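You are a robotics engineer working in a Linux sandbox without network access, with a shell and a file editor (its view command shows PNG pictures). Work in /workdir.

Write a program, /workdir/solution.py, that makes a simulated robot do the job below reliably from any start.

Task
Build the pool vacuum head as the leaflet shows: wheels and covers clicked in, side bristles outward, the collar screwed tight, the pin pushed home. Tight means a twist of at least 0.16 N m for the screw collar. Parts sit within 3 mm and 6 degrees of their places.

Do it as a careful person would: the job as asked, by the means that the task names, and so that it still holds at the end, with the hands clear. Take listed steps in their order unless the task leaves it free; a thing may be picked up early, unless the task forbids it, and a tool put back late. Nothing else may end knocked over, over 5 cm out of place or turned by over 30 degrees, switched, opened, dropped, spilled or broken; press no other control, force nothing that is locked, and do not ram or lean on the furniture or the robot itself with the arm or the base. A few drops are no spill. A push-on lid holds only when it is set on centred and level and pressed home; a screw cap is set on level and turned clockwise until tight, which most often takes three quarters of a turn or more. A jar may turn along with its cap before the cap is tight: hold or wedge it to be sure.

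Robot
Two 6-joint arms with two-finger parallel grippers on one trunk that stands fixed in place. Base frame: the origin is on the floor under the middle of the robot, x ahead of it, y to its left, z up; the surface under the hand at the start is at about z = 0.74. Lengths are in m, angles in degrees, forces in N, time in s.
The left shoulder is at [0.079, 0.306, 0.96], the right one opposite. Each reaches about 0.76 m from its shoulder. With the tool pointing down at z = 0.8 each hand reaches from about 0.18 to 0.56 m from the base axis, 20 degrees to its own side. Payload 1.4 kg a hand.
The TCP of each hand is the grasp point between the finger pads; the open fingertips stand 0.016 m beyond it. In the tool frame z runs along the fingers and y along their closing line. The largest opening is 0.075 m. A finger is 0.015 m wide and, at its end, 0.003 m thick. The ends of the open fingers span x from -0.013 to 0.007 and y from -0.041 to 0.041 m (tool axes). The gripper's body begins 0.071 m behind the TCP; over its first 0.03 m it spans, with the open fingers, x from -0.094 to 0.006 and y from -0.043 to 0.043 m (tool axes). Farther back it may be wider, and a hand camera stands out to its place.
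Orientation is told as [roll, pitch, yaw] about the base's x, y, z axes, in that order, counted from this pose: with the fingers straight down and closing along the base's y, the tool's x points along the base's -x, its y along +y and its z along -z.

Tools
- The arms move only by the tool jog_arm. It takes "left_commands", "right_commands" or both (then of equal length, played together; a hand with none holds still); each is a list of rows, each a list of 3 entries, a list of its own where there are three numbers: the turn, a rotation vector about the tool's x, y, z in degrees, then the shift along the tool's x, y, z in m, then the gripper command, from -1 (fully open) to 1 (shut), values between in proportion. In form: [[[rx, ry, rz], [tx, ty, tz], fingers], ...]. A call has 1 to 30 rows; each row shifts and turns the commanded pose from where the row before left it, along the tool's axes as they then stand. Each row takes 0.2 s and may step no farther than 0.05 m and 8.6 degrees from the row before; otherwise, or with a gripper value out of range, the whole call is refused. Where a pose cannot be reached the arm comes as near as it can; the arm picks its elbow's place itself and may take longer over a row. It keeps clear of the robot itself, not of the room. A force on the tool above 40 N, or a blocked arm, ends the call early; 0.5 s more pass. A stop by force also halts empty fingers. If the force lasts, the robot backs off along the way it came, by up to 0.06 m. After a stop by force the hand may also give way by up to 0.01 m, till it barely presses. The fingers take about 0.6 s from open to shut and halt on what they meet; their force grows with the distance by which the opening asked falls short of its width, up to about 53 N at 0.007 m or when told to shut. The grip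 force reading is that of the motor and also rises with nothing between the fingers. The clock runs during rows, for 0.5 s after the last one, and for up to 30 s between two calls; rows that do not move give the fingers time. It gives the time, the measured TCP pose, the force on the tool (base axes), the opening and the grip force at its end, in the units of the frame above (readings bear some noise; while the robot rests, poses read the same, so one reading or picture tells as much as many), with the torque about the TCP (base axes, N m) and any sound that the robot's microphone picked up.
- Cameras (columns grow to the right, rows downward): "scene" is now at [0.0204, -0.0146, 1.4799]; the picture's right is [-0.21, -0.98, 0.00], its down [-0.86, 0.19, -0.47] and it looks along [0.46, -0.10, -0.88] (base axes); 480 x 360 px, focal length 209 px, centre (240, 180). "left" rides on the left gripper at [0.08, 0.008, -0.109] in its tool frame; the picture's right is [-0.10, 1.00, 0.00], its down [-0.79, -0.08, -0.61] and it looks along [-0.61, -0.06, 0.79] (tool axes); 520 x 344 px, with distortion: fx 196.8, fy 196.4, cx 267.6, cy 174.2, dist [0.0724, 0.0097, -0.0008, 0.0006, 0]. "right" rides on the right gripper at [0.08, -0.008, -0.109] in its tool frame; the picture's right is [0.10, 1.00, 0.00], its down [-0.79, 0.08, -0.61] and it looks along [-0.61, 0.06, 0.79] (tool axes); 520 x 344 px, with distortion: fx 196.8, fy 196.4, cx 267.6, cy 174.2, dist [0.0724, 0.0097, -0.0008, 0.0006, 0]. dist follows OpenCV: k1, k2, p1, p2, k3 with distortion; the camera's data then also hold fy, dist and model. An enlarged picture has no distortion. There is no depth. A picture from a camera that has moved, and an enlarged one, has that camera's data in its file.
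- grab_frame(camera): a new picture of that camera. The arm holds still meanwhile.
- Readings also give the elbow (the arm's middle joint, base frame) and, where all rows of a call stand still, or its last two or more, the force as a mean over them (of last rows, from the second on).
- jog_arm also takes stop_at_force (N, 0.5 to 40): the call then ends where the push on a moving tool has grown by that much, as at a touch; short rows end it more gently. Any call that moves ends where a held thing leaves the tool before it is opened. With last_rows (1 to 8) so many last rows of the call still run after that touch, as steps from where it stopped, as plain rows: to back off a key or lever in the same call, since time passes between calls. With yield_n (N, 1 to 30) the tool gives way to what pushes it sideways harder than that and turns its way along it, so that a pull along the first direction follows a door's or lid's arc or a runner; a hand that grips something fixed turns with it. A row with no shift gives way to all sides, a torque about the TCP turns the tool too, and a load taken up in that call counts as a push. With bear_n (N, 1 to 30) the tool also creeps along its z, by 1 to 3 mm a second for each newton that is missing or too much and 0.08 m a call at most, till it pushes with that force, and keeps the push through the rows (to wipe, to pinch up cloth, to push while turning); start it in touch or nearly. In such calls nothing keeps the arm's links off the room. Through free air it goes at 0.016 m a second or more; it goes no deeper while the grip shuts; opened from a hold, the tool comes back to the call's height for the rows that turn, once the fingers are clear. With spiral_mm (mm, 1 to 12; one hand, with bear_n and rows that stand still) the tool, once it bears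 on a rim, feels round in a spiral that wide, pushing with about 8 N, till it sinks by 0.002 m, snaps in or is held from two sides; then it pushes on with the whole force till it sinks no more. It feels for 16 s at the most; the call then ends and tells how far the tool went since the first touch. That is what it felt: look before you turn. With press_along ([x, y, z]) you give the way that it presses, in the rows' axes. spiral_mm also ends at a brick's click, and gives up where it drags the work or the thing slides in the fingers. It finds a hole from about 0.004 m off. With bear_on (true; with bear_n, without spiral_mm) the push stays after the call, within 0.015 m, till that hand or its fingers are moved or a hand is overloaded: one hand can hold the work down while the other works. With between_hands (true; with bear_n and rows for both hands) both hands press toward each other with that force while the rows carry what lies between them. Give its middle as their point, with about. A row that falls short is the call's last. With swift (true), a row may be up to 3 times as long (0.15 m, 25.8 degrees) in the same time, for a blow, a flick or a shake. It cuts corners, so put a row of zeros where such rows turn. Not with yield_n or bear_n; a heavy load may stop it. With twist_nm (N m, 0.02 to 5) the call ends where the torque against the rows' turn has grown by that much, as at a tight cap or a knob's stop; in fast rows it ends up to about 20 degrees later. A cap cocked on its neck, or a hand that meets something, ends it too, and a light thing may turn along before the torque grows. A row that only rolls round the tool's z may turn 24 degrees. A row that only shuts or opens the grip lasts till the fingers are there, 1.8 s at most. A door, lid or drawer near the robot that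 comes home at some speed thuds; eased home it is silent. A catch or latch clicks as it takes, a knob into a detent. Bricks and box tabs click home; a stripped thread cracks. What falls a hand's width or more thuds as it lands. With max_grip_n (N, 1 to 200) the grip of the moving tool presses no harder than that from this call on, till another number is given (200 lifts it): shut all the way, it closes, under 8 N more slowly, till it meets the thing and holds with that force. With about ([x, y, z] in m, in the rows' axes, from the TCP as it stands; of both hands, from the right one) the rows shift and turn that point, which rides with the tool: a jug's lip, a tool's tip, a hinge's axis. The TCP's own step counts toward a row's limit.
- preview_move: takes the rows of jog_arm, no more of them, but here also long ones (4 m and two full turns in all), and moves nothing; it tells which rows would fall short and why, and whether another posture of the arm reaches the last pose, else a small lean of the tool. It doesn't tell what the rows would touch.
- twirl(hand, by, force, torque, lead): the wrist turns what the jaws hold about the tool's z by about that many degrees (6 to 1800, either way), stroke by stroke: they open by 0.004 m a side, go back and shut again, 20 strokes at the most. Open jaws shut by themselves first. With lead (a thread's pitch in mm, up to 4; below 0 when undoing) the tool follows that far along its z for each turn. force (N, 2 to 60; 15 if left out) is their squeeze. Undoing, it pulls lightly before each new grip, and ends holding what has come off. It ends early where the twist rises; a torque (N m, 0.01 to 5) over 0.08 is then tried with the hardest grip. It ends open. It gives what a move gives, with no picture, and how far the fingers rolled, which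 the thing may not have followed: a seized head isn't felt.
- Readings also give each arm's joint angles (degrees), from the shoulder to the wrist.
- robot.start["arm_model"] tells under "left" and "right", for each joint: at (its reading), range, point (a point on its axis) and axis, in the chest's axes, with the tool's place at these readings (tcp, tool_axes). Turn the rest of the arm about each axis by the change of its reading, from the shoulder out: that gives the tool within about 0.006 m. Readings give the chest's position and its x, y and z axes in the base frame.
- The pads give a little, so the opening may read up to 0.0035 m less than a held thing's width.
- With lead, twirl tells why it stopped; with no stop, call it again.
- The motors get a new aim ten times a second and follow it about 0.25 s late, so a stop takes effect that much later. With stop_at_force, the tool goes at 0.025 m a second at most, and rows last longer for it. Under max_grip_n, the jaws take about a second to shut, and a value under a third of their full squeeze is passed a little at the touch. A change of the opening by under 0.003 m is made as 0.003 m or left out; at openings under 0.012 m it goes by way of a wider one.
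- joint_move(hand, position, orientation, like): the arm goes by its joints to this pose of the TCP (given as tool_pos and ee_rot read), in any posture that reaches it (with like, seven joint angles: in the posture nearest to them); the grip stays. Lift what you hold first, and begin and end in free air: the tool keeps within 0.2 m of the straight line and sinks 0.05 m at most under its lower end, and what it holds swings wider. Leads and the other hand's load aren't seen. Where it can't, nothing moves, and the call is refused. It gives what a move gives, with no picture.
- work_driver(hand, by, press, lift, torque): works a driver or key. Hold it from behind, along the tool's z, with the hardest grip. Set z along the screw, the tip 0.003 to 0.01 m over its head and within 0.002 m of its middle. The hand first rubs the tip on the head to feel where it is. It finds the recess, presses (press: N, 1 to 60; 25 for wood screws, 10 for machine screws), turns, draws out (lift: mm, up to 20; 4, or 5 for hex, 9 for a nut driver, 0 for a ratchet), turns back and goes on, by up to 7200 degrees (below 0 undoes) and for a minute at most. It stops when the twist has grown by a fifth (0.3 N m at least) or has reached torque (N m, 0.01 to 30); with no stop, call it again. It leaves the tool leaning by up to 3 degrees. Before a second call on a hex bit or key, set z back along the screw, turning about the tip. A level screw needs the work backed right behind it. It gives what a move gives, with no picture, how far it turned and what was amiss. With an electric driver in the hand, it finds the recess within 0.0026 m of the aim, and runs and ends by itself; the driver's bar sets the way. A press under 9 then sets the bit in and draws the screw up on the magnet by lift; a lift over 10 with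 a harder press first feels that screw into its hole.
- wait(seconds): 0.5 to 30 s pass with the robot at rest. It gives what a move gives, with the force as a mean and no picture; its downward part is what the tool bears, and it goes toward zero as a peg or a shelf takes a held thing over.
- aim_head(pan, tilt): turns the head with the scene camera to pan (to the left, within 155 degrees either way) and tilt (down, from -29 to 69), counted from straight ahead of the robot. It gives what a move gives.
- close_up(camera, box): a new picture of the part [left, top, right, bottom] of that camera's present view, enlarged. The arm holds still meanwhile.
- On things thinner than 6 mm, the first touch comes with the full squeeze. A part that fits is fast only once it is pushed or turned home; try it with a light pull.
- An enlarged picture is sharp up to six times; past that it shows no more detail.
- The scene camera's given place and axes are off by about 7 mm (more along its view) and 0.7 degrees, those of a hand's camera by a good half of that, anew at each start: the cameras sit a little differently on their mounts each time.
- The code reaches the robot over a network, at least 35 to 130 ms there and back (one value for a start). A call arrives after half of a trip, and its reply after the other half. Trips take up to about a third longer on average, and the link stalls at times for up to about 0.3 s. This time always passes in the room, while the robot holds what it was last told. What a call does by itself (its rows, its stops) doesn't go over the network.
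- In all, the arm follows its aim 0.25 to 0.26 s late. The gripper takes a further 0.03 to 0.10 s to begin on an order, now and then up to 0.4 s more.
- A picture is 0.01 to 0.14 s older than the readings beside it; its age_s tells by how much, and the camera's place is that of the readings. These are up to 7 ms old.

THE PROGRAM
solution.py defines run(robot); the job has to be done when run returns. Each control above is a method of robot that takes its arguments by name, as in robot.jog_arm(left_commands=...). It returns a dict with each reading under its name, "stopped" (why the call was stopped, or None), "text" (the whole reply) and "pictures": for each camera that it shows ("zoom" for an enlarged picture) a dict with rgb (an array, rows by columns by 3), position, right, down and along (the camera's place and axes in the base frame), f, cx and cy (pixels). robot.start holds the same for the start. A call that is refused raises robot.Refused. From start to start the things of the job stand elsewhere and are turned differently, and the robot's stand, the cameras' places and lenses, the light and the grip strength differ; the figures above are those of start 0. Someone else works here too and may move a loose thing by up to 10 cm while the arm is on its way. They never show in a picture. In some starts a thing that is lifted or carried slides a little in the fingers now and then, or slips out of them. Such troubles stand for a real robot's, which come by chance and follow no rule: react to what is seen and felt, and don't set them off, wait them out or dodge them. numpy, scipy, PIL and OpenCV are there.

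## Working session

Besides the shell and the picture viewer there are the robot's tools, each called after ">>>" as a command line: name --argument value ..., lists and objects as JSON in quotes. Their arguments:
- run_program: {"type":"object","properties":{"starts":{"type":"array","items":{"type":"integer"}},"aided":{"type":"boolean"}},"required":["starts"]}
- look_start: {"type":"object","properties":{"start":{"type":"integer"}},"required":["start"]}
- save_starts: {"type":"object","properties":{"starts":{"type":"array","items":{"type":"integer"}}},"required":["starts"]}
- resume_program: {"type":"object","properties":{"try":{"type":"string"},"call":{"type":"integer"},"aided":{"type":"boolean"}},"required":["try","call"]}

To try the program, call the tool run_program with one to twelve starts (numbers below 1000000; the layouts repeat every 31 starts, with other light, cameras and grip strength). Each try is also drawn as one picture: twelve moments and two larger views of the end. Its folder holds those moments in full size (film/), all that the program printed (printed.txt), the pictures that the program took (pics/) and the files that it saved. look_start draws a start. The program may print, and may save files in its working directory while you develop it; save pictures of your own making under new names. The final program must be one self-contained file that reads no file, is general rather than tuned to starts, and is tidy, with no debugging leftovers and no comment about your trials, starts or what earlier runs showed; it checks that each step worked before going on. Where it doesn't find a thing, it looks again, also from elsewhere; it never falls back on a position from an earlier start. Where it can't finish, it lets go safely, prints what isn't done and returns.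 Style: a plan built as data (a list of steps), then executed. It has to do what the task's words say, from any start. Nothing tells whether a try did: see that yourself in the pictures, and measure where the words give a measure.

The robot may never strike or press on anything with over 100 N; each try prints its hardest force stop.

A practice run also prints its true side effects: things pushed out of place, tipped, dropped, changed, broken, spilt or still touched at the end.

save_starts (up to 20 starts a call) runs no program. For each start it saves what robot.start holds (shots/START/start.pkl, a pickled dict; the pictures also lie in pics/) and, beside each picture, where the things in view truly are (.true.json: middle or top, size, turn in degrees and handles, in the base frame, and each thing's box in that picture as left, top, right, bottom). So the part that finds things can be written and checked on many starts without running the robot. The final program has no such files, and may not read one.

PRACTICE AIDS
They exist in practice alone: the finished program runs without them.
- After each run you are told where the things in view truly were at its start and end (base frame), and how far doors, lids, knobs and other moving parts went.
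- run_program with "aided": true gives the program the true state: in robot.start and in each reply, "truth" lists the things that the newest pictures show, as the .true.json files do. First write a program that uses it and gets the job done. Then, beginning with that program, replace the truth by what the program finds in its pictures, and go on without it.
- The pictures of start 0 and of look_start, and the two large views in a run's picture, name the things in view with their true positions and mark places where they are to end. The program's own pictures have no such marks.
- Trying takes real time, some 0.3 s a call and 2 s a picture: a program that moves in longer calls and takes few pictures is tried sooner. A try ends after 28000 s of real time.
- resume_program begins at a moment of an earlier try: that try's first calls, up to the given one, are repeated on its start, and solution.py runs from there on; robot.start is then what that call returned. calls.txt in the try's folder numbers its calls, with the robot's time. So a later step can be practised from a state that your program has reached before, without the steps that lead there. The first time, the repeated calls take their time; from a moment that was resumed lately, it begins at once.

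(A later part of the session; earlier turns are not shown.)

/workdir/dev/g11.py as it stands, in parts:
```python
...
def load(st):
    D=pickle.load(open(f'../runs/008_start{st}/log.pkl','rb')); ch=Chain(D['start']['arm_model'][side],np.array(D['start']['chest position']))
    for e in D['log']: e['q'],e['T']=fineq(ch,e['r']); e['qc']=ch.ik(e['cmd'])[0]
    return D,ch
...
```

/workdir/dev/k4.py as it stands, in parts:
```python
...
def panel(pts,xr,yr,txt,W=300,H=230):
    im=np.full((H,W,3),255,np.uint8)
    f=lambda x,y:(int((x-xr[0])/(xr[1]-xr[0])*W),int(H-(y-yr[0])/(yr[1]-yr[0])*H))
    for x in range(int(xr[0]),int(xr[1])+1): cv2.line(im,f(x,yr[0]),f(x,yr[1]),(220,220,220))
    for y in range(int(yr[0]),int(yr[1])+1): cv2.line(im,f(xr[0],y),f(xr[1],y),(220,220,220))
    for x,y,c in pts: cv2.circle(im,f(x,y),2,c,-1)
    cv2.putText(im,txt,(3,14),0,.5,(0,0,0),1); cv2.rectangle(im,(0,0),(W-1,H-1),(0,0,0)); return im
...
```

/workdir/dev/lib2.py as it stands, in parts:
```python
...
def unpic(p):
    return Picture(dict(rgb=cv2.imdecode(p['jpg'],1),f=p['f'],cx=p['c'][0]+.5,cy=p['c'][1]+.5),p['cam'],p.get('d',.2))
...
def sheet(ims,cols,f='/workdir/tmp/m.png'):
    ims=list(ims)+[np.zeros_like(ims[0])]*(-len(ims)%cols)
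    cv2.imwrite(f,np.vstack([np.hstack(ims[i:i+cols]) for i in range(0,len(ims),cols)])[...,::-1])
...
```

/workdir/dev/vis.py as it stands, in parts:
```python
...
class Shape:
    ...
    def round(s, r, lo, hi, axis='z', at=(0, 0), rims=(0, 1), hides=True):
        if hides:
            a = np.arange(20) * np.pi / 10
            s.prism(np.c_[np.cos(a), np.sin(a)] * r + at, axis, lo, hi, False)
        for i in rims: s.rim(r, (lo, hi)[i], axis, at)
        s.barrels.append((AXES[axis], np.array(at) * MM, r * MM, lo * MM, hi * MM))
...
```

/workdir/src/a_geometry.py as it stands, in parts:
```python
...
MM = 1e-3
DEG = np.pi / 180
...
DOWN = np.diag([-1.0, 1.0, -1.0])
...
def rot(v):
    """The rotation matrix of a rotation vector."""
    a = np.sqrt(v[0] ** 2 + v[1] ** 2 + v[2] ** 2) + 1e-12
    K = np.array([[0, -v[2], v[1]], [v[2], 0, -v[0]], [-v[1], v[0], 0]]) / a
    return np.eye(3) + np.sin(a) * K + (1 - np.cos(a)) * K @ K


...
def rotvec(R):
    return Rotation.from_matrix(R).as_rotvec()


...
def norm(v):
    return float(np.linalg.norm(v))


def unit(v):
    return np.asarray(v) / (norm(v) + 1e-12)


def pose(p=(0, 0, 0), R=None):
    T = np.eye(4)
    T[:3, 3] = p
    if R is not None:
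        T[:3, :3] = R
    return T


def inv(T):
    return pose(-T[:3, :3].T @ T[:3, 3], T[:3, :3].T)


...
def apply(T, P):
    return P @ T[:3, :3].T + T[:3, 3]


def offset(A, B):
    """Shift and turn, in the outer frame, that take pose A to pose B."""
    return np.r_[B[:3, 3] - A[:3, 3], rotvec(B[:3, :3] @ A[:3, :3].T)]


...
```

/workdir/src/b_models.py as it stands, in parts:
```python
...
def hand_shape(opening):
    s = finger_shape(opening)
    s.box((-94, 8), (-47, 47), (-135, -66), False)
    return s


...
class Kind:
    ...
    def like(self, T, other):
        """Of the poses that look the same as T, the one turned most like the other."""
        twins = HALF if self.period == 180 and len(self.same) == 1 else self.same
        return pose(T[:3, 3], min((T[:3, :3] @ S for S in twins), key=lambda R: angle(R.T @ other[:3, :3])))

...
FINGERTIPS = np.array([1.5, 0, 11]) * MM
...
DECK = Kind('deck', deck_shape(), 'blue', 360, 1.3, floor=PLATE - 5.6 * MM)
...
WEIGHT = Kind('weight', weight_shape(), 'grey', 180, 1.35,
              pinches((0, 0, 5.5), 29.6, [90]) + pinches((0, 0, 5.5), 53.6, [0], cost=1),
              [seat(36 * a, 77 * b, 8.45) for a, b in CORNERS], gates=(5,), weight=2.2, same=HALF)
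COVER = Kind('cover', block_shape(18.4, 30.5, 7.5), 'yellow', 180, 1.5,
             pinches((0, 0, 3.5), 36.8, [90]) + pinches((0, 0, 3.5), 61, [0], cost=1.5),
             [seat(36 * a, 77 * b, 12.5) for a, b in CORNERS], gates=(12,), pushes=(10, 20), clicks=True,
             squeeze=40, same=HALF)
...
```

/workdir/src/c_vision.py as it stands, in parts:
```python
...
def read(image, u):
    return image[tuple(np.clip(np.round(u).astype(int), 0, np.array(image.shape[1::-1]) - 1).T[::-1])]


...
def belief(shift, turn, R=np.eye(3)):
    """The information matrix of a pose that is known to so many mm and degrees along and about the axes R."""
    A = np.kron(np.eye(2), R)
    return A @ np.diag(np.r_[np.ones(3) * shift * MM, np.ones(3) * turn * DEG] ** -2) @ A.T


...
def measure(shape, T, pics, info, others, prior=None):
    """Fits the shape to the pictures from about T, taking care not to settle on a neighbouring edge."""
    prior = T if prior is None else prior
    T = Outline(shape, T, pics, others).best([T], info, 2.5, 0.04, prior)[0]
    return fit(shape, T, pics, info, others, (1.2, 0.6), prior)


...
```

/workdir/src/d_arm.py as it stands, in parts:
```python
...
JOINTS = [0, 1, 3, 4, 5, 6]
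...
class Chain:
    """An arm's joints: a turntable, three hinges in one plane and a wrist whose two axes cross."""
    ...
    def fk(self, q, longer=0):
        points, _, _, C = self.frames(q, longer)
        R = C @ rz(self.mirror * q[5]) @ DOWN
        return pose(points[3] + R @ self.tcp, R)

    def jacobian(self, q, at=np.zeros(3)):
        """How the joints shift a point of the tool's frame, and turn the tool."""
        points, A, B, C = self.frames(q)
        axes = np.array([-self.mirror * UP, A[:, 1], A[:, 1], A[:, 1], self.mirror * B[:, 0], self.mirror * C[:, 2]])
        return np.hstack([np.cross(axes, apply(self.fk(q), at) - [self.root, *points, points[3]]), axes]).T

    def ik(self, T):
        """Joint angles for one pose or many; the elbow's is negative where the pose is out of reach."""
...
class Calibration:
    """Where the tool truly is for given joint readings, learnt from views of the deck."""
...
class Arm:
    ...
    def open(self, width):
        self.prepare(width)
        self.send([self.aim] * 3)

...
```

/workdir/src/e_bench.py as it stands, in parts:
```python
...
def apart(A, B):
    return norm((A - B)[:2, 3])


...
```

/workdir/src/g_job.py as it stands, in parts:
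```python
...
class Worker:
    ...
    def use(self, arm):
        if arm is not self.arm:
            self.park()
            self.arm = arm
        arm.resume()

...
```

View /workdir/tmp/m.png

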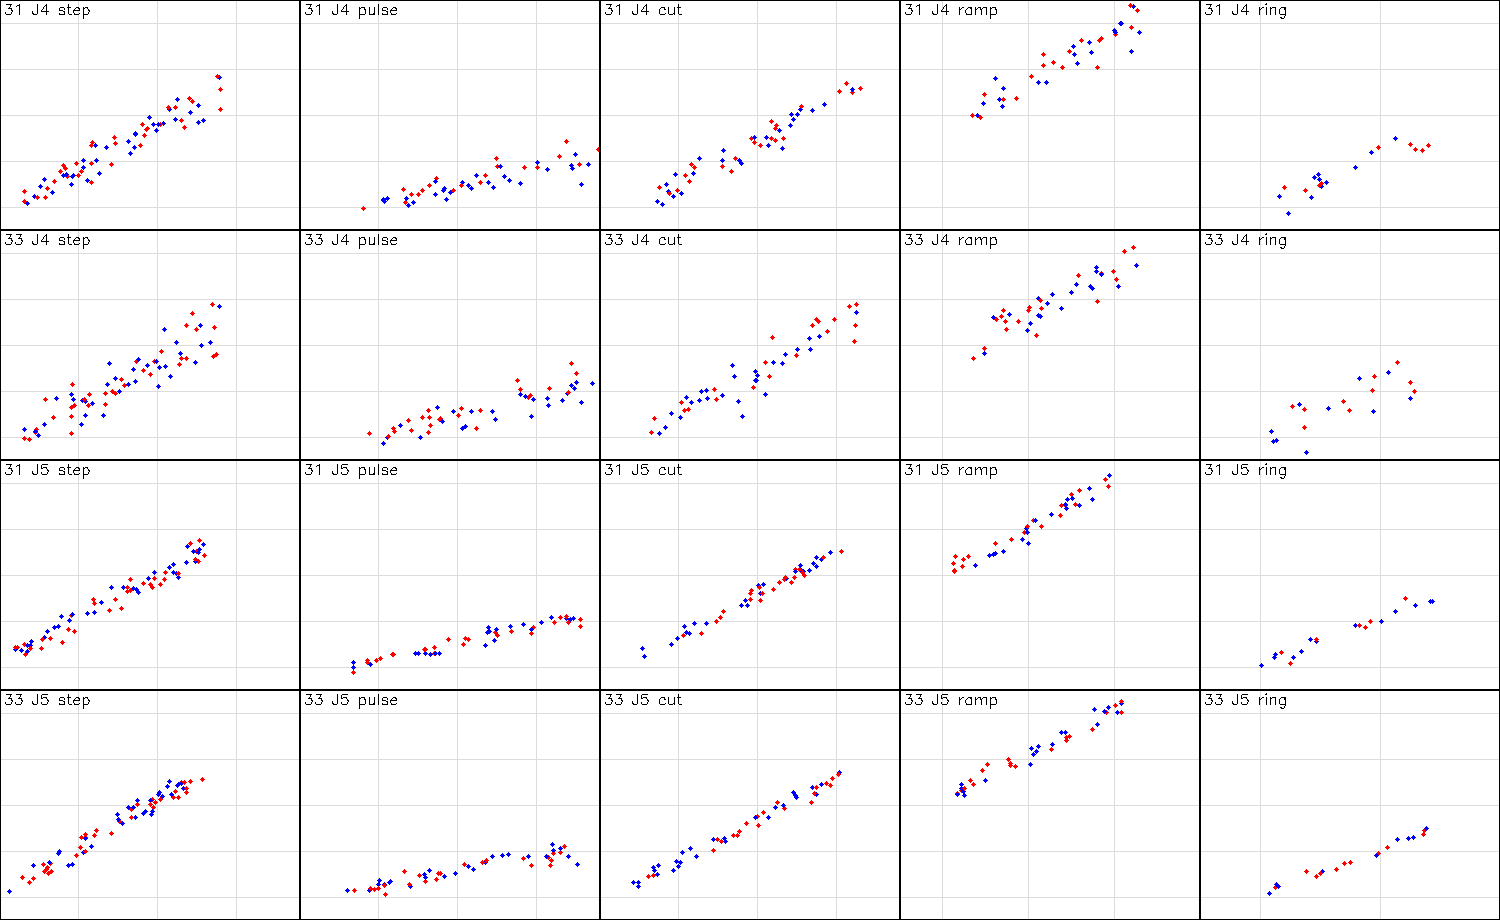

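```bash
cd /workdir/dev && cat > k5.py <<'E'
exec(open('k4.py').read().split("if __name__")[0])
ims=[]
for j,kind in ((3,'pulse'),(4,'pulse'),(1,'pulse')):
  for s in S:
    R=[r for r in D[s] if r['kind']==kind and r['mask'][j]]
    ims.append(panel([(r['s'][j],(r['q'][j]-r['q0'][j])*r['way'][j]/DEG,(255,0,0) if r['way'][j]>0 else (0,0,255)) for r in R],(1,5.6),(-.2,2),'%d J%d %s'%(s,j+1,kind),380,230))
for j in (3,1):
  for s in S:
    R=[r for r in D[s] if r['kind'] in('step','ramp') and r['mask'][j] and abs(r['q'][j]-r['q0'][j])>.3*DEG]
    q0=np.mean([r['q'][j] for r in R])
    ims.append(panel([((r['q'][j]-q0)/DEG,(r['aim'][j]-r['q'][j])*r['way'][j]/DEG,(255,0,0) if r['way'][j]>0 else (0,0,255)) for r in R],(-5,5),(0,2.6),'%d J%d lead vs q'%(s,j+1),380,230))
sheet(ims,4)
E
OMP_NUM_THREADS=1 python k5.py
```

```text
(no output)
```

View /workdir/tmp/m.png

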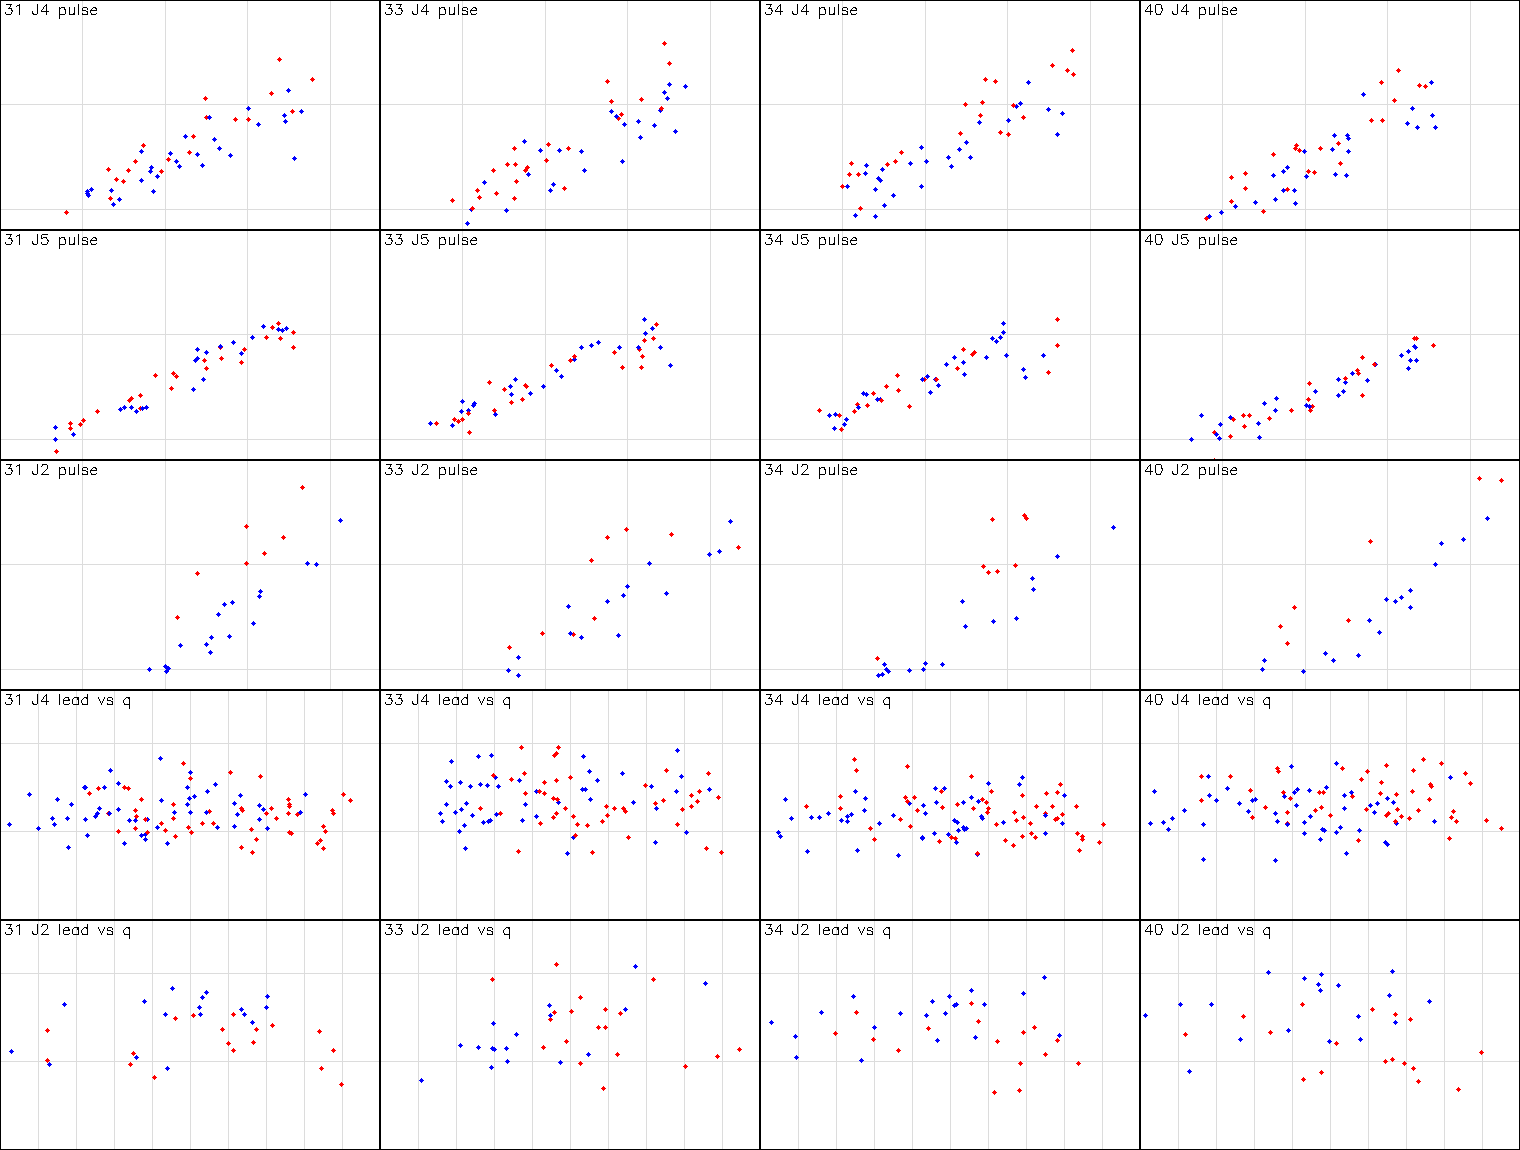

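```bash
cd /workdir/dev && cat > k6.py <<'E'
exec(open('k4.py').read().split("if __name__")[0])
st=pickle.load(open(glob.glob('../shots/*/start.pkl')[0],'rb')); c=Chain(st['arm_model']['right'],np.array(st['chest position']))
for s in S:
    R=[r for r in D[s] if r['kind']=='pulse' and r['mask'][3]]
    print(s,'other joints move',np.std([(r['q']-r['q0'])[:3]/DEG for r in R],0), np.corrcoef(np.array([(r['q']-r['q0'])[1:4] for r in R]).T)[0])
    X=[]
    for r in R:
        J=c.jacobian(r['q0']); d=offset(c.fk(r['q0']),c.fk(r['q'])); W=np.array([1,1,1,.06,.06,.06])
        t=np.linalg.lstsq((J*W[:,None])[:,3:],d*W,rcond=None)[0]; X.append(np.r_[r['s'][3:],t*r['way'][3:]/DEG,r['way'][3:],(r['q']-r['q0'])[3:]*r['way'][3:]/DEG])
    X=np.array(X)
    for j in range(3):
        m=X[:,j]<3.4; A=np.c_[X[m,j],np.ones(m.sum()),X[m,6+j]]
        k=np.linalg.lstsq(A,X[m,3+j],rcond=None)[0]; k2=np.linalg.lstsq(A,X[m,9+j],rcond=None)[0]
        print('  J%d slope %.2f zero %.2f way %.2f sd %.3f (by q %.3f)'%(j+4,k[0],-k[1]/k[0],k[2],(A@k-X[m,3+j]).std(),(A@k2-X[m,9+j]).std()), np.sort(X[X[:,j]<2.3,3+j]))
E
OMP_NUM_THREADS=1 python k6.py; grep -A8 "left_tool_pos" ../runs/014_start35/log.txt | head -3 | cut -c1-420
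```

```text
31 other joints move [0.06 0.05 0.09] [ 1.   -0.91 -0.07]
  J4 slope 0.39 zero 1.77 way 0.04 sd 0.106 (by q 0.108) [0.01 0.03 0.16 0.2  0.21]
  J5 slope 0.41 zero 1.78 way 0.01 sd 0.166 (by q 0.087) [-0.12 -0.08 -0.08 -0.    0.01  0.06  0.16  0.19  0.21  0.23]
  J6 slope 0.39 zero 1.26 way 0.00 sd 0.079 (by q 0.070) [0.08 0.15 0.16 0.18 0.22 0.27 0.28 0.28 0.3  0.31 0.34 0.35 0.38 0.42 0.47 0.49]
33 other joints move [0.09 0.07 0.11] [ 1.   -0.94 -0.08]
  J4 slope 0.36 zero 1.83 way 0.04 sd 0.162 (by q 0.162) [-0.02 -0.01 -0.    0.02  0.1   0.18  0.21]
  J5 slope 0.36 zero 1.29 way -0.02 sd 0.194 (by q 0.083) [-0.05  0.04  0.06  0.1   0.12  0.13  0.23  0.26  0.26  0.44  0.53  0.65  0.71]
  J6 slope 0.34 zero 1.09 way -0.04 sd 0.103 (by q 0.104) [0.06 0.2  0.2  0.21 0.25 0.27 0.27 0.37]
34 other joints move [0.07 0.06 0.1 ] [ 1.   -0.91 -0.11]
  J4 slope 0.32 zero 1.57 way 0.09 sd 0.126 (by q 0.146) [-0.03  0.01  0.1   0.14  0.26  0.3   0.33  0.41  0.45]
  J5 slope 0.26 zero 0.96 way -0.01 sd 0.152 (by q 0.081) [0.   0.05 0.17 0.19 0.22 0.29 0.3  0.37 0.38 0.38 0.45 0.53 0.69]
  J6 slope 0.45 zero 1.55 way 0.00 sd 0.098 (by q 0.083) [-0.07 -0.07 -0.05  0.01  0.02  0.13  0.21  0.25  0.25  0.25  0.26  0.26  0.27  0.28  0.29  0.3 ]
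40 other joints move [0.09 0.07 0.12] [ 1.   -0.95 -0.12]
  J4 slope 0.41 zero 1.89 way 0.05 sd 0.149 (by q 0.144) [-0.05 -0.01  0.01  0.03  0.1   0.24  0.32  0.36]
  J5 slope 0.35 zero 1.80 way -0.01 sd 0.168 (by q 0.099) [-0.31 -0.22 -0.22 -0.04  0.02  0.07  0.13  0.17  0.2   0.27  0.33  0.41]
  J6 slope 0.41 zero 1.41 way 0.02 sd 0.080 (by q 0.080) [-0.02  0.05  0.07  0.1   0.13  0.14  0.22  0.24  0.25  0.29  0.29  0.38  0.4 ]
 136   262 STOPPED stopped in row 6 (left hand): the arm was blocked; the commanded pose is now the measured one | time: 261.8 left_tool_pos: [0.3993, -0.1802, 0.7936] left_ee_rot: [-3.6, -51.7, 2.9] left_wrist_force: [0.8, -2.8, 2.4] left_moment: [0.2, 0.29, 0.09] left_gripper_width: 0.013 left_grasp_force: 50.6 left_joint angles: [63.6, 62.8, 0.0, 60.8, 25.4, 133.9, 52.0] left_elbow: [0.1728, 0.0721, 1.081] ri
 137   263 TROUBLE Halted('stopped in row 6 (left hand): the arm was blocked; the commanded pose is now the measured one')
 138   265 place False [299.3 -87.9 783.6] q [55.2 50.7 74.8 48.8 94.2 53.9]
```

```bash
cd /workdir/dev && python - <<'E'
import pickle
for r in ('007_start12','008_start13'):
    D=pickle.load(open('../runs/%s/log.pkl'%r,'rb')); print(type(D), list(D)[:10] if isinstance(D,dict) else len(D))
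    L=D if isinstance(D,list) else D.get('log')
    if L is not None:
        for e in L[100:102]: print({k:(str(v)[:70]) for k,v in e.items()} if isinstance(e,dict) else str(e)[:900])
E
```

```text
<class 'dict'> ['log', 'pics', 'start']
{'tag': "('sweep', 3)", 'side': 'right', 'cmd': '[[-0.87706026 -0.47944609  0.02994554  0.38822056]\n [-0.47911293  0.87', 'r': "{'time': 136.4, 'right_tool_pos': [0.3765, -0.1054, 0.8612], 'right_ee"}
{'tag': "('sweep', 3)", 'side': 'right', 'cmd': '[[-0.87676652 -0.47945765  0.03742765  0.39003186]\n [-0.47893712  0.87', 'r': "{'time': 137.6, 'right_tool_pos': [0.3796, -0.104, 0.8609], 'right_ee_"}
<class 'dict'> ['log', 'start']
{'tag': "('fine', 2, -1)", 'side': 'right', 'cmd': '[[-9.99697872e-01 -2.04199160e-04  2.45789034e-02  3.54649544e-01]\n [ ', 'r': "{'stopped': None, 'time': 103.0, 'right_tool_pos': [0.3481, -0.0734, 0", 'z': "{'position': array([ 0.2686, -0.082 ,  0.9288]), 'right': array([-0.08"}
{'tag': "('fine', 2, -1)", 'side': 'right', 'cmd': '[[-9.99661285e-01 -2.28927128e-04  2.60242588e-02  3.55153898e-01]\n [ ', 'r': "{'stopped': None, 'time': 103.8, 'right_tool_pos': [0.3482, -0.0734, 0"}
```

```bash
cd /workdir/dev && cat > k7.py <<'E'
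exec(open('lib2.py').read())
for run in ('008_start13','008_start2'):
    D=pickle.load(open('../runs/%s/log.pkl'%run,'rb')); st=D['start']; L=[e for e in D['log'] if 'right_joint angles' in e.get('r',{})]
    c=Chain(st['arm_model']['right'],np.array(st['chest position']))
    Q=np.radians([e['r']['right_joint angles'] for e in L])[:,JOINTS]
    T=[pose(e['r']['right_tool_pos'],Rotation.from_euler('xyz',e['r']['right_ee_rot'],degrees=True).as_matrix()@DOWN) for e in L]
    E=np.array([offset(c.fk(q),t) for q,t in zip(Q,T)])/U; print(run,len(L),'fk-reading mean',E.mean(0),'sd',E.std(0),'sd of diff/√2',np.diff(E,axis=0).std(0)/1.414)
    dq=(np.array([c.ik(t) for t in T])-Q)/DEG; print(' ik-q',dq.mean(0),dq.std(0))
    if run=='008_start13':
        for e,q,t in list(zip(L,Q,T))[100:122]: print(q/DEG,e['r']['right_tool_pos'],e['r']['right_ee_rot'],e['r'].get('right_elbow'), c.fk(q)[:3,3]*1e3)
E
OMP_NUM_THREADS=1 python k7.py
```

```text
008_start13 357 fk-reading mean [ 0.02  0.07 -0.01 -0.    0.    0.  ] sd [0.24 0.24 0.23 0.05 0.05 0.05] sd of diff/√2 [0.2  0.2  0.16 0.04 0.04 0.05]
 ik-q [ 0.01  0.01 -0.02  0.01  0.    0.  ] [0.04 0.05 0.06 0.06 0.04 0.04]
[34.  36.  94.4 49.3 89.4 34.4] [0.3481, -0.0734, 0.8201] [0.6, 0.2, -0.5] [0.2051, -0.2019, 1.1729] [348.18 -73.57 820.27]
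[34.  36.  94.4 49.3 89.4 34.4] [0.3482, -0.0734, 0.8202] [0.7, 0.1, -0.5] [0.2051, -0.2019, 1.1729] [348.18 -73.57 820.27]
[33.9 36.  94.4 49.3 89.4 34.4] [0.3487, -0.074, 0.8202] [0.7, 0.1, -0.5] [0.2062, -0.202, 1.173] [348.58 -74.07 820.27]
[33.9 36.  94.3 49.3 89.4 34.4] [0.3488, -0.0737, 0.8203] [0.7, 0.0, -0.5] [0.2051, -0.202, 1.174] [349.09 -73.73 820.61]
[33.9 36.  94.3 49.3 89.4 34.4] [0.3489, -0.0736, 0.8204] [0.7, 0.0, -0.5] [0.2051, -0.202, 1.174] [349.09 -73.73 820.61]
[34.  36.  94.2 49.3 89.4 34.4] [0.3494, -0.0731, 0.8209] [0.7, -0.1, -0.5] [0.2051, -0.202, 1.174] [349.2  -72.88 820.94]
[34.  36.  94.1 49.3 89.4 34.4] [0.3493, -0.0728, 0.8211] [0.8, -0.1, -0.4] [0.2051, -0.202, 1.174] [349.71 -72.54 821.28]
[33.9 36.  94.2 49.3 89.4 34.4] [0.3493, -0.0732, 0.8208] [0.8, -0.1, -0.5] [0.2051, -0.202, 1.174] [349.6  -73.39 820.94]
[33.9 36.  94.2 49.3 89.4 34.4] [0.3496, -0.0736, 0.8207] [0.8, 0.0, -0.5] [0.2051, -0.202, 1.174] [349.6  -73.39 820.94]
[34.  36.  94.3 49.3 89.4 34.4] [0.3489, -0.0732, 0.8207] [0.7, 0.0, -0.4] [0.2051, -0.202, 1.174] [348.69 -73.23 820.61]
[34.  36.  94.3 49.3 89.4 34.4] [0.3492, -0.0734, 0.8206] [0.7, 0.0, -0.5] [0.2051, -0.202, 1.174] [348.69 -73.23 820.61]
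[34.  36.  94.4 49.3 89.4 34.4] [0.3483, -0.0736, 0.8202] [0.6, 0.1, -0.4] [0.2051, -0.202, 1.174] [348.18 -73.57 820.27]
[34.1 36.  95.  49.3 89.4 34.4] [0.345, -0.0752, 0.8183] [0.3, 0.6, -0.4] [0.2051, -0.202, 1.174] [344.72 -75.15 818.3 ]
[34.1 36.  95.  49.3 89.4 34.4] [0.3449, -0.0752, 0.8182] [0.3, 0.6, -0.3] [0.2051, -0.202, 1.174] [344.72 -75.15 818.3 ]
[34.1 36.  95.2 49.3 89.4 34.4] [0.3439, -0.0759, 0.8176] [0.2, 0.7, -0.4] [0.2051, -0.202, 1.174] [343.69 -75.84 817.65]
[33.9 36.  95.2 49.3 89.4 34.4] [0.3442, -0.0765, 0.8177] [0.2, 0.7, -0.5] [0.2051, -0.202, 1.174] [344.47 -76.84 817.65]
[34.1 36.  95.2 49.3 89.4 34.4] [0.3437, -0.0762, 0.8177] [0.2, 0.7, -0.4] [0.2051, -0.202, 1.174] [343.69 -75.84 817.65]
[34.  36.  95.4 49.3 89.4 34.4] [0.3432, -0.0766, 0.8171] [0.1, 0.9, -0.4] [0.2051, -0.202, 1.174] [343.05 -77.04 817.  ]
[34.  36.  95.7 49.3 89.4 34.4] [0.3414, -0.0781, 0.816] [-0.1, 1.1, -0.4] [0.2051, -0.202, 1.174] [341.5  -78.08 816.04]
[33.9 36.  96.  49.3 89.4 34.4] [0.3408, -0.0795, 0.8151] [-0.2, 1.3, -0.5] [0.2051, -0.202, 1.174] [340.33 -79.62 815.09]
[33.9 36.  96.2 49.3 89.4 34.4] [0.3395, -0.08, 0.8146] [-0.3, 1.5, -0.5] [0.2051, -0.202, 1.174] [339.29 -80.32 814.46]
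[34.  36.  96.2 48.6 89.4 34.4] [0.3417, -0.0776, 0.8143] [0.1, 0.9, -0.3] [0.2051, -0.202, 1.174] [341.33 -78.19 813.96]
008_start2 341 fk-reading mean [-0.24  0.06 -0.02  0.    0.    0.  ] sd [0.25 0.2  0.21 0.05 0.06 0.05] sd of diff/√2 [0.21 0.19 0.17 0.04 0.05 0.05]
 ik-q [ 0.02 -0.03  0.05 -0.02 -0.    0.02] [0.04 0.05 0.05 0.05 0.04 0.05]
```

```bash
cd /workdir/dev && cat > k8.py <<'E'
exec(open('lib2.py').read())
res={}
for s in (31,33,34,40,49):
    D=pickle.load(open('../runs/014_start%d/data.pkl'%s,'rb')); K=D['decks']; M=D['moves']
    for a,b,c in zip(K,K[1:],K[2:]):
        if not(a['held'] and b['held']) or b['t']-a['t']>6 or a['side']!=b['side']: continue
        ms=[m for m in M if a['t']<m['t']<=b['t']]
        if not ms: continue
        mv=np.max([abs(m['goal']-m['q0']) for m in ms],0)>1e-6
        key='wrist' if not mv[:3].any() else 'J2' if not mv[[0,2,3,4,5]].any() else 'line+J1' if mv[0] else 'line'
        tip=b['held'][0][1][:3,3]
        e=(apply(inv(c['deck']),tip)-apply(inv(b['deck']),tip))/MM
        h=(apply(inv(b['tool']),b['held'][0][1][:3,3])-apply(inv(a['tool']),a['held'][0][1][:3,3]))/MM
        r=rotvec(c['deck'][:3,:3]@b['deck'][:3,:3].T)/DEG
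        res.setdefault((key,b['held'][0][0]),[]).append(np.r_[e,r,h])
for k in sorted(res):
    E=np.array(res[k]); print(k,len(E),'mad',np.median(abs(E),0)*1.48,'p90',np.percentile(abs(E[:,:3]),90,axis=0))
E
OMP_NUM_THREADS=1 python k8.py
```

```text
('J2', 'brush') 122 mad [0.29 0.57 0.94 0.3  0.29 0.09 0.13 0.07 0.22] p90 [0.51 0.99 1.09]
('J2', 'cover') 45 mad [0.44 0.47 0.39 0.06 0.06 0.08 0.05 0.03 0.12] p90 [0.7  0.59 0.59]
('J2', 'weight') 11 mad [0.64 0.58 0.45 0.08 0.11 0.11 0.05 0.04 0.05] p90 [0.85 0.58 0.58]
('J2', 'wheel') 25 mad [0.35 0.45 0.22 0.03 0.07 0.09 0.12 0.04 0.19] p90 [0.61 0.66 0.28]
('line', 'cover') 20 mad [0.55 0.44 0.21 0.07 0.1  0.09 0.24 0.07 0.29] p90 [0.65 0.9  0.33]
('line', 'weight') 11 mad [0.55 0.26 0.36 0.05 0.09 0.11 0.26 0.07 0.51] p90 [0.65 1.03 0.41]
('line', 'wheel') 60 mad [0.58 0.4  0.29 0.09 0.09 0.08 0.2  0.11 0.31] p90 [0.68 0.83 0.67]
('line+J1', 'brush') 8 mad [0.36 0.28 0.54 0.18 0.41 0.11 0.4  0.2  1.11] p90 [0.53 1.17 0.53]
('line+J1', 'cover') 6 mad [0.98 0.9  0.62 0.11 0.11 0.25 0.27 0.08 0.7 ] p90 [1.16 1.09 1.08]
('line+J1', 'weight') 14 mad [0.53 0.73 0.24 0.1  0.14 0.14 0.6  0.07 0.43] p90 [1.04 0.94 0.43]
('line+J1', 'wheel') 10 mad [0.6  1.07 0.36 0.09 0.15 0.21 0.47 0.19 0.84] p90 [0.55 1.35 0.37]
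('wrist', 'brush') 100 mad [0.28 0.62 0.24 0.16 0.27 0.09 0.1  0.06 0.17] p90 [0.44 1.02 0.37]
('wrist', 'cover') 58 mad [0.53 0.41 0.2  0.07 0.07 0.08 0.06 0.04 0.1 ] p90 [0.75 0.6  0.4 ]
('wrist', 'weight') 21 mad [0.77 0.56 0.23 0.05 0.11 0.11 0.11 0.05 0.21] p90 [1.   0.77 0.32]
('wrist', 'wheel') 29 mad [0.53 0.65 0.22 0.07 0.06 0.09 0.12 0.05 0.23] p90 [0.93 0.92 0.3 ]
```

```bash
cd /workdir/dev && cat > k9.py <<'E'
exec(open('lib2.py').read())
for s in (31,33,34,40,49):
  D=pickle.load(open('../runs/014_start%d/data.pkl'%s,'rb')); K=D['decks']; M=D['moves']; S=pickle.load(open('../runs/014_start%d/state/00.pkl'%s,'rb'))
  for k,side in enumerate(('left','right')):
    ch=Chain(S['start']['arm_model'][side],np.array(S['start']['chest position'])); cal=Calibration(ch); cal.use(S['arms'][k]['cal'])
    X=[];Y=[]
    for a,b,c in zip(K,K[1:],K[2:]):
        if not(a['held'] and b['held']) or b['t']-a['t']>6 or a['side']!=side or b['side']!=side: continue
        tip=b['held'][0][1][:3,3]
        e=(apply(inv(c['deck']),tip)-apply(inv(b['deck']),tip))@b['deck'][:3,:3].T/MM
        if norm(e)>3: continue
        J=ch.jacobian(b['q'],FINGERTIPS)[:3]*DEG/MM
        X.append(np.c_[J*(b['strain']-a['strain']),J*(b['q']-a['q'])/DEG]); Y.append(e)
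    if len(X)<20: continue
    X=np.vstack(X);Y=np.concatenate(Y); 
    k_=np.linalg.solve(X.T@X+np.diag([4]*6+[100]*6),X.T@Y)
    print(s,side,len(Y)//3,'sd %.2f -> %.2f'%(Y.std(),(Y-X@k_).std()),'model',(cal.play+cal.BACKLASH)/DEG,'extra',k_[:6],'scale',k_[6:])
E
OMP_NUM_THREADS=1 python k9.py
```

```text
34 left 132 sd 0.41 -> 0.36 model [-0.09 -0.04 -0.04 -0.05 -0.05 -0.03] extra [0.08 0.02 0.02 0.03 0.09 0.14] scale [-0.1  -0.01  0.    0.   -0.03  0.  ]
34 right 54 sd 0.39 -> 0.35 model [-0.08 -0.02  0.   -0.04 -0.07 -0.02] extra [0.   0.01 0.02 0.02 0.03 0.23] scale [-0.11 -0.01 -0.01 -0.    0.01  0.  ]
40 left 37 sd 0.59 -> 0.35 model [-0.09 -0.01 -0.03 -0.13  0.02 -0.05] extra [ 0.11  0.01  0.02  0.14 -0.01  0.04] scale [-0.01 -0.01 -0.01 -0.01 -0.02 -0.  ]
40 right 39 sd 0.44 -> 0.35 model [-0.1  -0.03 -0.03 -0.04 -0.05 -0.05] extra [0.12 0.02 0.08 0.03 0.03 0.25] scale [-0.1  -0.01 -0.01  0.01  0.03  0.  ]
49 left 193 sd 0.52 -> 0.43 model [-0.08 -0.01 -0.   -0.04 -0.06 -0.02] extra [ 0.11 -0.05 -0.02  0.02  0.07  0.05] scale [-0.13 -0.    0.    0.   -0.08  0.01]
49 right 48 sd 0.44 -> 0.38 model [-0.05  0.   -0.03 -0.03 -0.07 -0.07] extra [ 0.   -0.03  0.05  0.02  0.05 -0.01] scale [-0.05  0.   -0.    0.02 -0.    0.  ]
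```

```bash
cd /workdir/dev && cat > k10.py <<'E'
exec(open('lib2.py').read())
for s in (34,40,49):
  D=pickle.load(open('../runs/014_start%d/data.pkl'%s,'rb')); K=D['decks']; M=D['moves']; S=pickle.load(open('../runs/014_start%d/state/00.pkl'%s,'rb')); F=D['fits']
  ch={side:Chain(S['start']['arm_model'][side],np.array(S['start']['chest position'])) for side in ('left','right')}
  W=[]
  for f in F:
    if f['stage']=='seated' and f['name']=='weight':
        pic=unpic(f); T,q=measure(WEIGHT.shape,f['extra'],[pic],belief((2,2,.1),(.1,.1,2),f['deck'][:3,:3]),[(hand_shape(f['w']),f['tool']),(DECK.shape,f['deck'])])
        e=offset(inv(f['deck'])@f['extra'],inv(f['deck'])@T)/U; W.append((inv(f['deck'])@f['extra'],e)); print(s,'weight',W[-1][0][:2,3]*1e3,e[[0,1,5]],'%.2f'%q)
  H=[f for f in F if f['stage']=='held' and f['name']=='cover']; byn={d['n']+1:d for d in K}
  for a,b in zip(H,H[1:]):
    if a['n'] not in byn or b['n'] not in byn: continue
    A,B=byn[a['n']],byn[b['n']]; ms=[m for m in M if A['t']<m['t']<=B['t']]
    if len(ms)!=1: continue
    d=ms[0]['goal']-ms[0]['q0']
    if abs(d[[0,2,3,4,5]]).max()>1e-6 or d[1]<=0: continue
    Ta,Tb=inv(a['deck'])@a['T'],inv(b['deck'])@b['T']; st,we=min(W,key=lambda w:apart(w[0],Ta))
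    nose=np.array([0,0,-7.5])*MM; pa=(apply(Ta,nose)-st[:3,3]*[1,1,0])/MM-[0,0,5]; pb=(apply(Tb,nose)-st[:3,3]*[1,1,0])/MM-[0,0,5]
    J=ch[A['side']].jacobian(A['q'],apply(inv(a['tool'])@a['T'],nose))[:,1]; v=J[:3]@a['deck'][:3,:3]; k=(10.7-pa[2])/v[2]; p=pa+v*k
    r=rotvec(rot(J[3:]@a['deck'][:3,:3]*k*MM)@COVER.like(Ta,np.eye(4))[:3,:3])/DEG
    ray=unit((a['T']-a['cam'])[:3,3])@a['deck'][:3,:3]
    print('  ',st[:2,3]*1e3,'IN ' if pb[2]<9.3 else '   ','at gate',p[:2],'rel weight',p[:2]-we[:2],'rot',r-[0,0,we[5]],'after',pb,'slope',v[:2]/v[2],'ray',ray[1].round(1))
E
OMP_NUM_THREADS=1 python k10.py | sed -E 's/ +/ /g'
```

```text
34 weight [-36. -77.] [0.16 0.68 0.17] 0.71
34 weight [ 36. -77.] [-0.2 -0.09 0.56] 0.63
34 weight [-36. 77.] [-0.56 0.8 -0.04] 0.57
34 weight [36. 77.] [ 0.39 -0.52 0.37] 0.68
 [-36. 77.] at gate [1.08 0.31] rel weight [ 1.64 -0.49] rot [-0.15 -0.13 0.52] after [ 0.69 -0.04 10.76] slope [0.2 0.3] ray 0.7
 [-36. 77.] at gate [ 0.41 -0.35] rel weight [ 0.97 -1.15] rot [ 0.11 -0.17 0.4 ] after [ 0.28 -0.37 10.76] slope [0.19 0.28] ray 0.7
 [-36. 77.] at gate [-0.22 0.91] rel weight [0.33 0.11] rot [ 1.64 -0.09 0.31] after [-0.37 0.09 10.34] slope [0.18 0.28] ray 0.7
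 [-36. 77.] at gate [ 0.66 -0.52] rel weight [ 1.22 -1.32] rot [ 1.12 -0.41 0.23] after [ 0.26 -0.6 10.72] slope [0.18 0.27] ray 0.7
 [-36. 77.] IN at gate [0.43 2.13] rel weight [0.99 1.33] rot [ 2.5 -0.29 0.3 ] after [-0.75 -0.18 5.95] slope [0.18 0.28] ray 0.7
 [36. 77.] IN at gate [0.63 0.22] rel weight [0.25 0.73] rot [-0.11 -0.18 -0.14] after [-0.06 -0.36 7.24] slope [0.21 0.24] ray 0.8
 [-36. -77.] at gate [0.27 0.04] rel weight [ 0.11 -0.63] rot [-0.32 -0.01 -0.3 ] after [ 0.12 0.15 10.38] slope [0.32 0.35] ray 0.6
 [-36. -77.] IN at gate [0.41 0.42] rel weight [ 0.26 -0.26] rot [ 0.35 -0. -0.23] after [-0.62 -0.56 5.96] slope [0.33 0.35] ray 0.6
 [ 36. -77.] at gate [-0.24 -0.52] rel weight [-0.04 -0.43] rot [-0.43 0.39 -0.69] after [-0.41 -0.8 9.95] slope [0.3 0.28] ray 0.4
 [ 36. -77.] IN at gate [0.73 0.11] rel weight [0.93 0.2 ] rot [ 0.41 -0.19 -0.67] after [-0.62 -0.7 6.17] slope [0.31 0.28] ray 0.4
40 weight [-36. -77.] [-0.35 -0.13 -0.04] 0.70
40 weight [ 36. -77.] [-0.11 0.57 0.11] 0.65
40 weight [-36. 77.] [ 0.05 -1.95 -0.11] 0.61
40 weight [36. 77.] [-0.13 0.87 0.16] 0.64
 [-36. 77.] at gate [0.65 0. ] rel weight [0.6 1.95] rot [-0.37 -0.41 0.39] after [ 1.67 1.71 16.12] slope [0.2 0.32] ray 0.7
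 [-36. 77.] IN at gate [-0.24 -3.11] rel weight [-0.3 -1.16] rot [-1.23 -0.26 0.41] after [-0.86 -3.9 8.26] slope [0.2 0.31] ray 0.6
 [36. 77.] IN at gate [-0.48 0.48] rel weight [-0.35 -0.4 ] rot [-0.02 0.59 0. ] after [-0.67 0.17 8.34] slope [0.23 0.26] ray 0.8
 [-36. -77.] IN at gate [-0.57 -0.22] rel weight [-0.22 -0.09] rot [-0.31 0.4 0.22] after [-0.94 -0.69 4.98] slope [0.34 0.36] ray 0.5
 [ 36. -77.] at gate [ 0.33 -0.25] rel weight [ 0.44 -0.82] rot [ 0.15 0.51 -0.39] after [ 0.39 -0.03 10.76] slope [0.33 0.28] ray 0.5
 [ 36. -77.] at gate [0.44 0.15] rel weight [ 0.55 -0.43] rot [ 0.58 0.35 -0.35] after [ 0.38 0.18 10.45] slope [0.32 0.28] ray 0.5
 [ 36. -77.] IN at gate [0.11 1.1 ] rel weight [0.22 0.52] rot [ 1.03 0.51 -0.31] after [-0.79 -0.07 5.02] slope [0.32 0.27] ray 0.5
49 weight [-36. -77.] [-0.58 -0.19 0.13] 0.74
49 weight [ 36. -77.] [0.61 0.93 0.32] 0.76
49 weight [-36. 77.] [0.25 0.4 0.37] 0.78
49 weight [36. 77.] [-0.16 0.98 -0.01] 0.73
 [-36. 77.] at gate [ 0.32 -0.39] rel weight [ 0.07 -0.79] rot [ 0.55 0.09 -0.56] after [ 0.4 -0.42 11.73] slope [0.19 0.28] ray 0.7
 [-36. 77.] at gate [ 0.25 -0.17] rel weight [-0.01 -0.57] rot [ 0.27 0.46 -0.51] after [ 0.43 -0.15 11.14] slope [0.19 0.29] ray 0.7
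 [-36. 77.] at gate [0.1 0.65] rel weight [-0.16 0.24] rot [ 1.03 0.48 -0.43] after [-0.28 0.12 10.82] slope [0.2 0.3] ray 0.7
 [-36. 77.] at gate [ 0.03 -1.92] rel weight [-0.22 -2.32] rot [ 0.6 -0.21 -0.55] after [-0.04 -2.17 11.65] slope [0.18 0.28] ray 0.7
 [-36. 77.] at gate [-0.54 0.02] rel weight [-0.79 -0.38] rot [ 1.48 0.76 -0.35] after [-0.42 -0.53 11.17] slope [0.2 0.3] ray 0.7
 [-36. 77.] IN at gate [-0.56 1.55] rel weight [-0.81 1.15] rot [ 3.23 0.5 -0.55] after [-0.76 0.67 6.91] slope [0.19 0.29] ray 0.6
 [36. 77.] at gate [ 0.18 -0.06] rel weight [ 0.34 -1.04] rot [-0.41 0.34 0.29] after [ 0.39 0.69 10.91] slope [0.23 0.24] ray 0.9
 [36. 77.] IN at gate [0.15 0.59] rel weight [ 0.31 -0.39] rot [-0.31 0.32 0.39] after [-0.76 -0.31 4.99] slope [0.24 0.25] ray 0.9
 [-36. -77.] IN at gate [-0.25 -0.74] rel weight [ 0.33 -0.54] rot [-0.27 0.27 0.07] after [-0.67 -0.87 7.76] slope [0.32 0.35] ray 0.5
 [ 36. -77.] IN at gate [0.86 0.2 ] rel weight [ 0.25 -0.74] rot [-0.88 0.73 0.02] after [-0.59 -0.84 3.57] slope [0.32 0.27] ray 0.5
```

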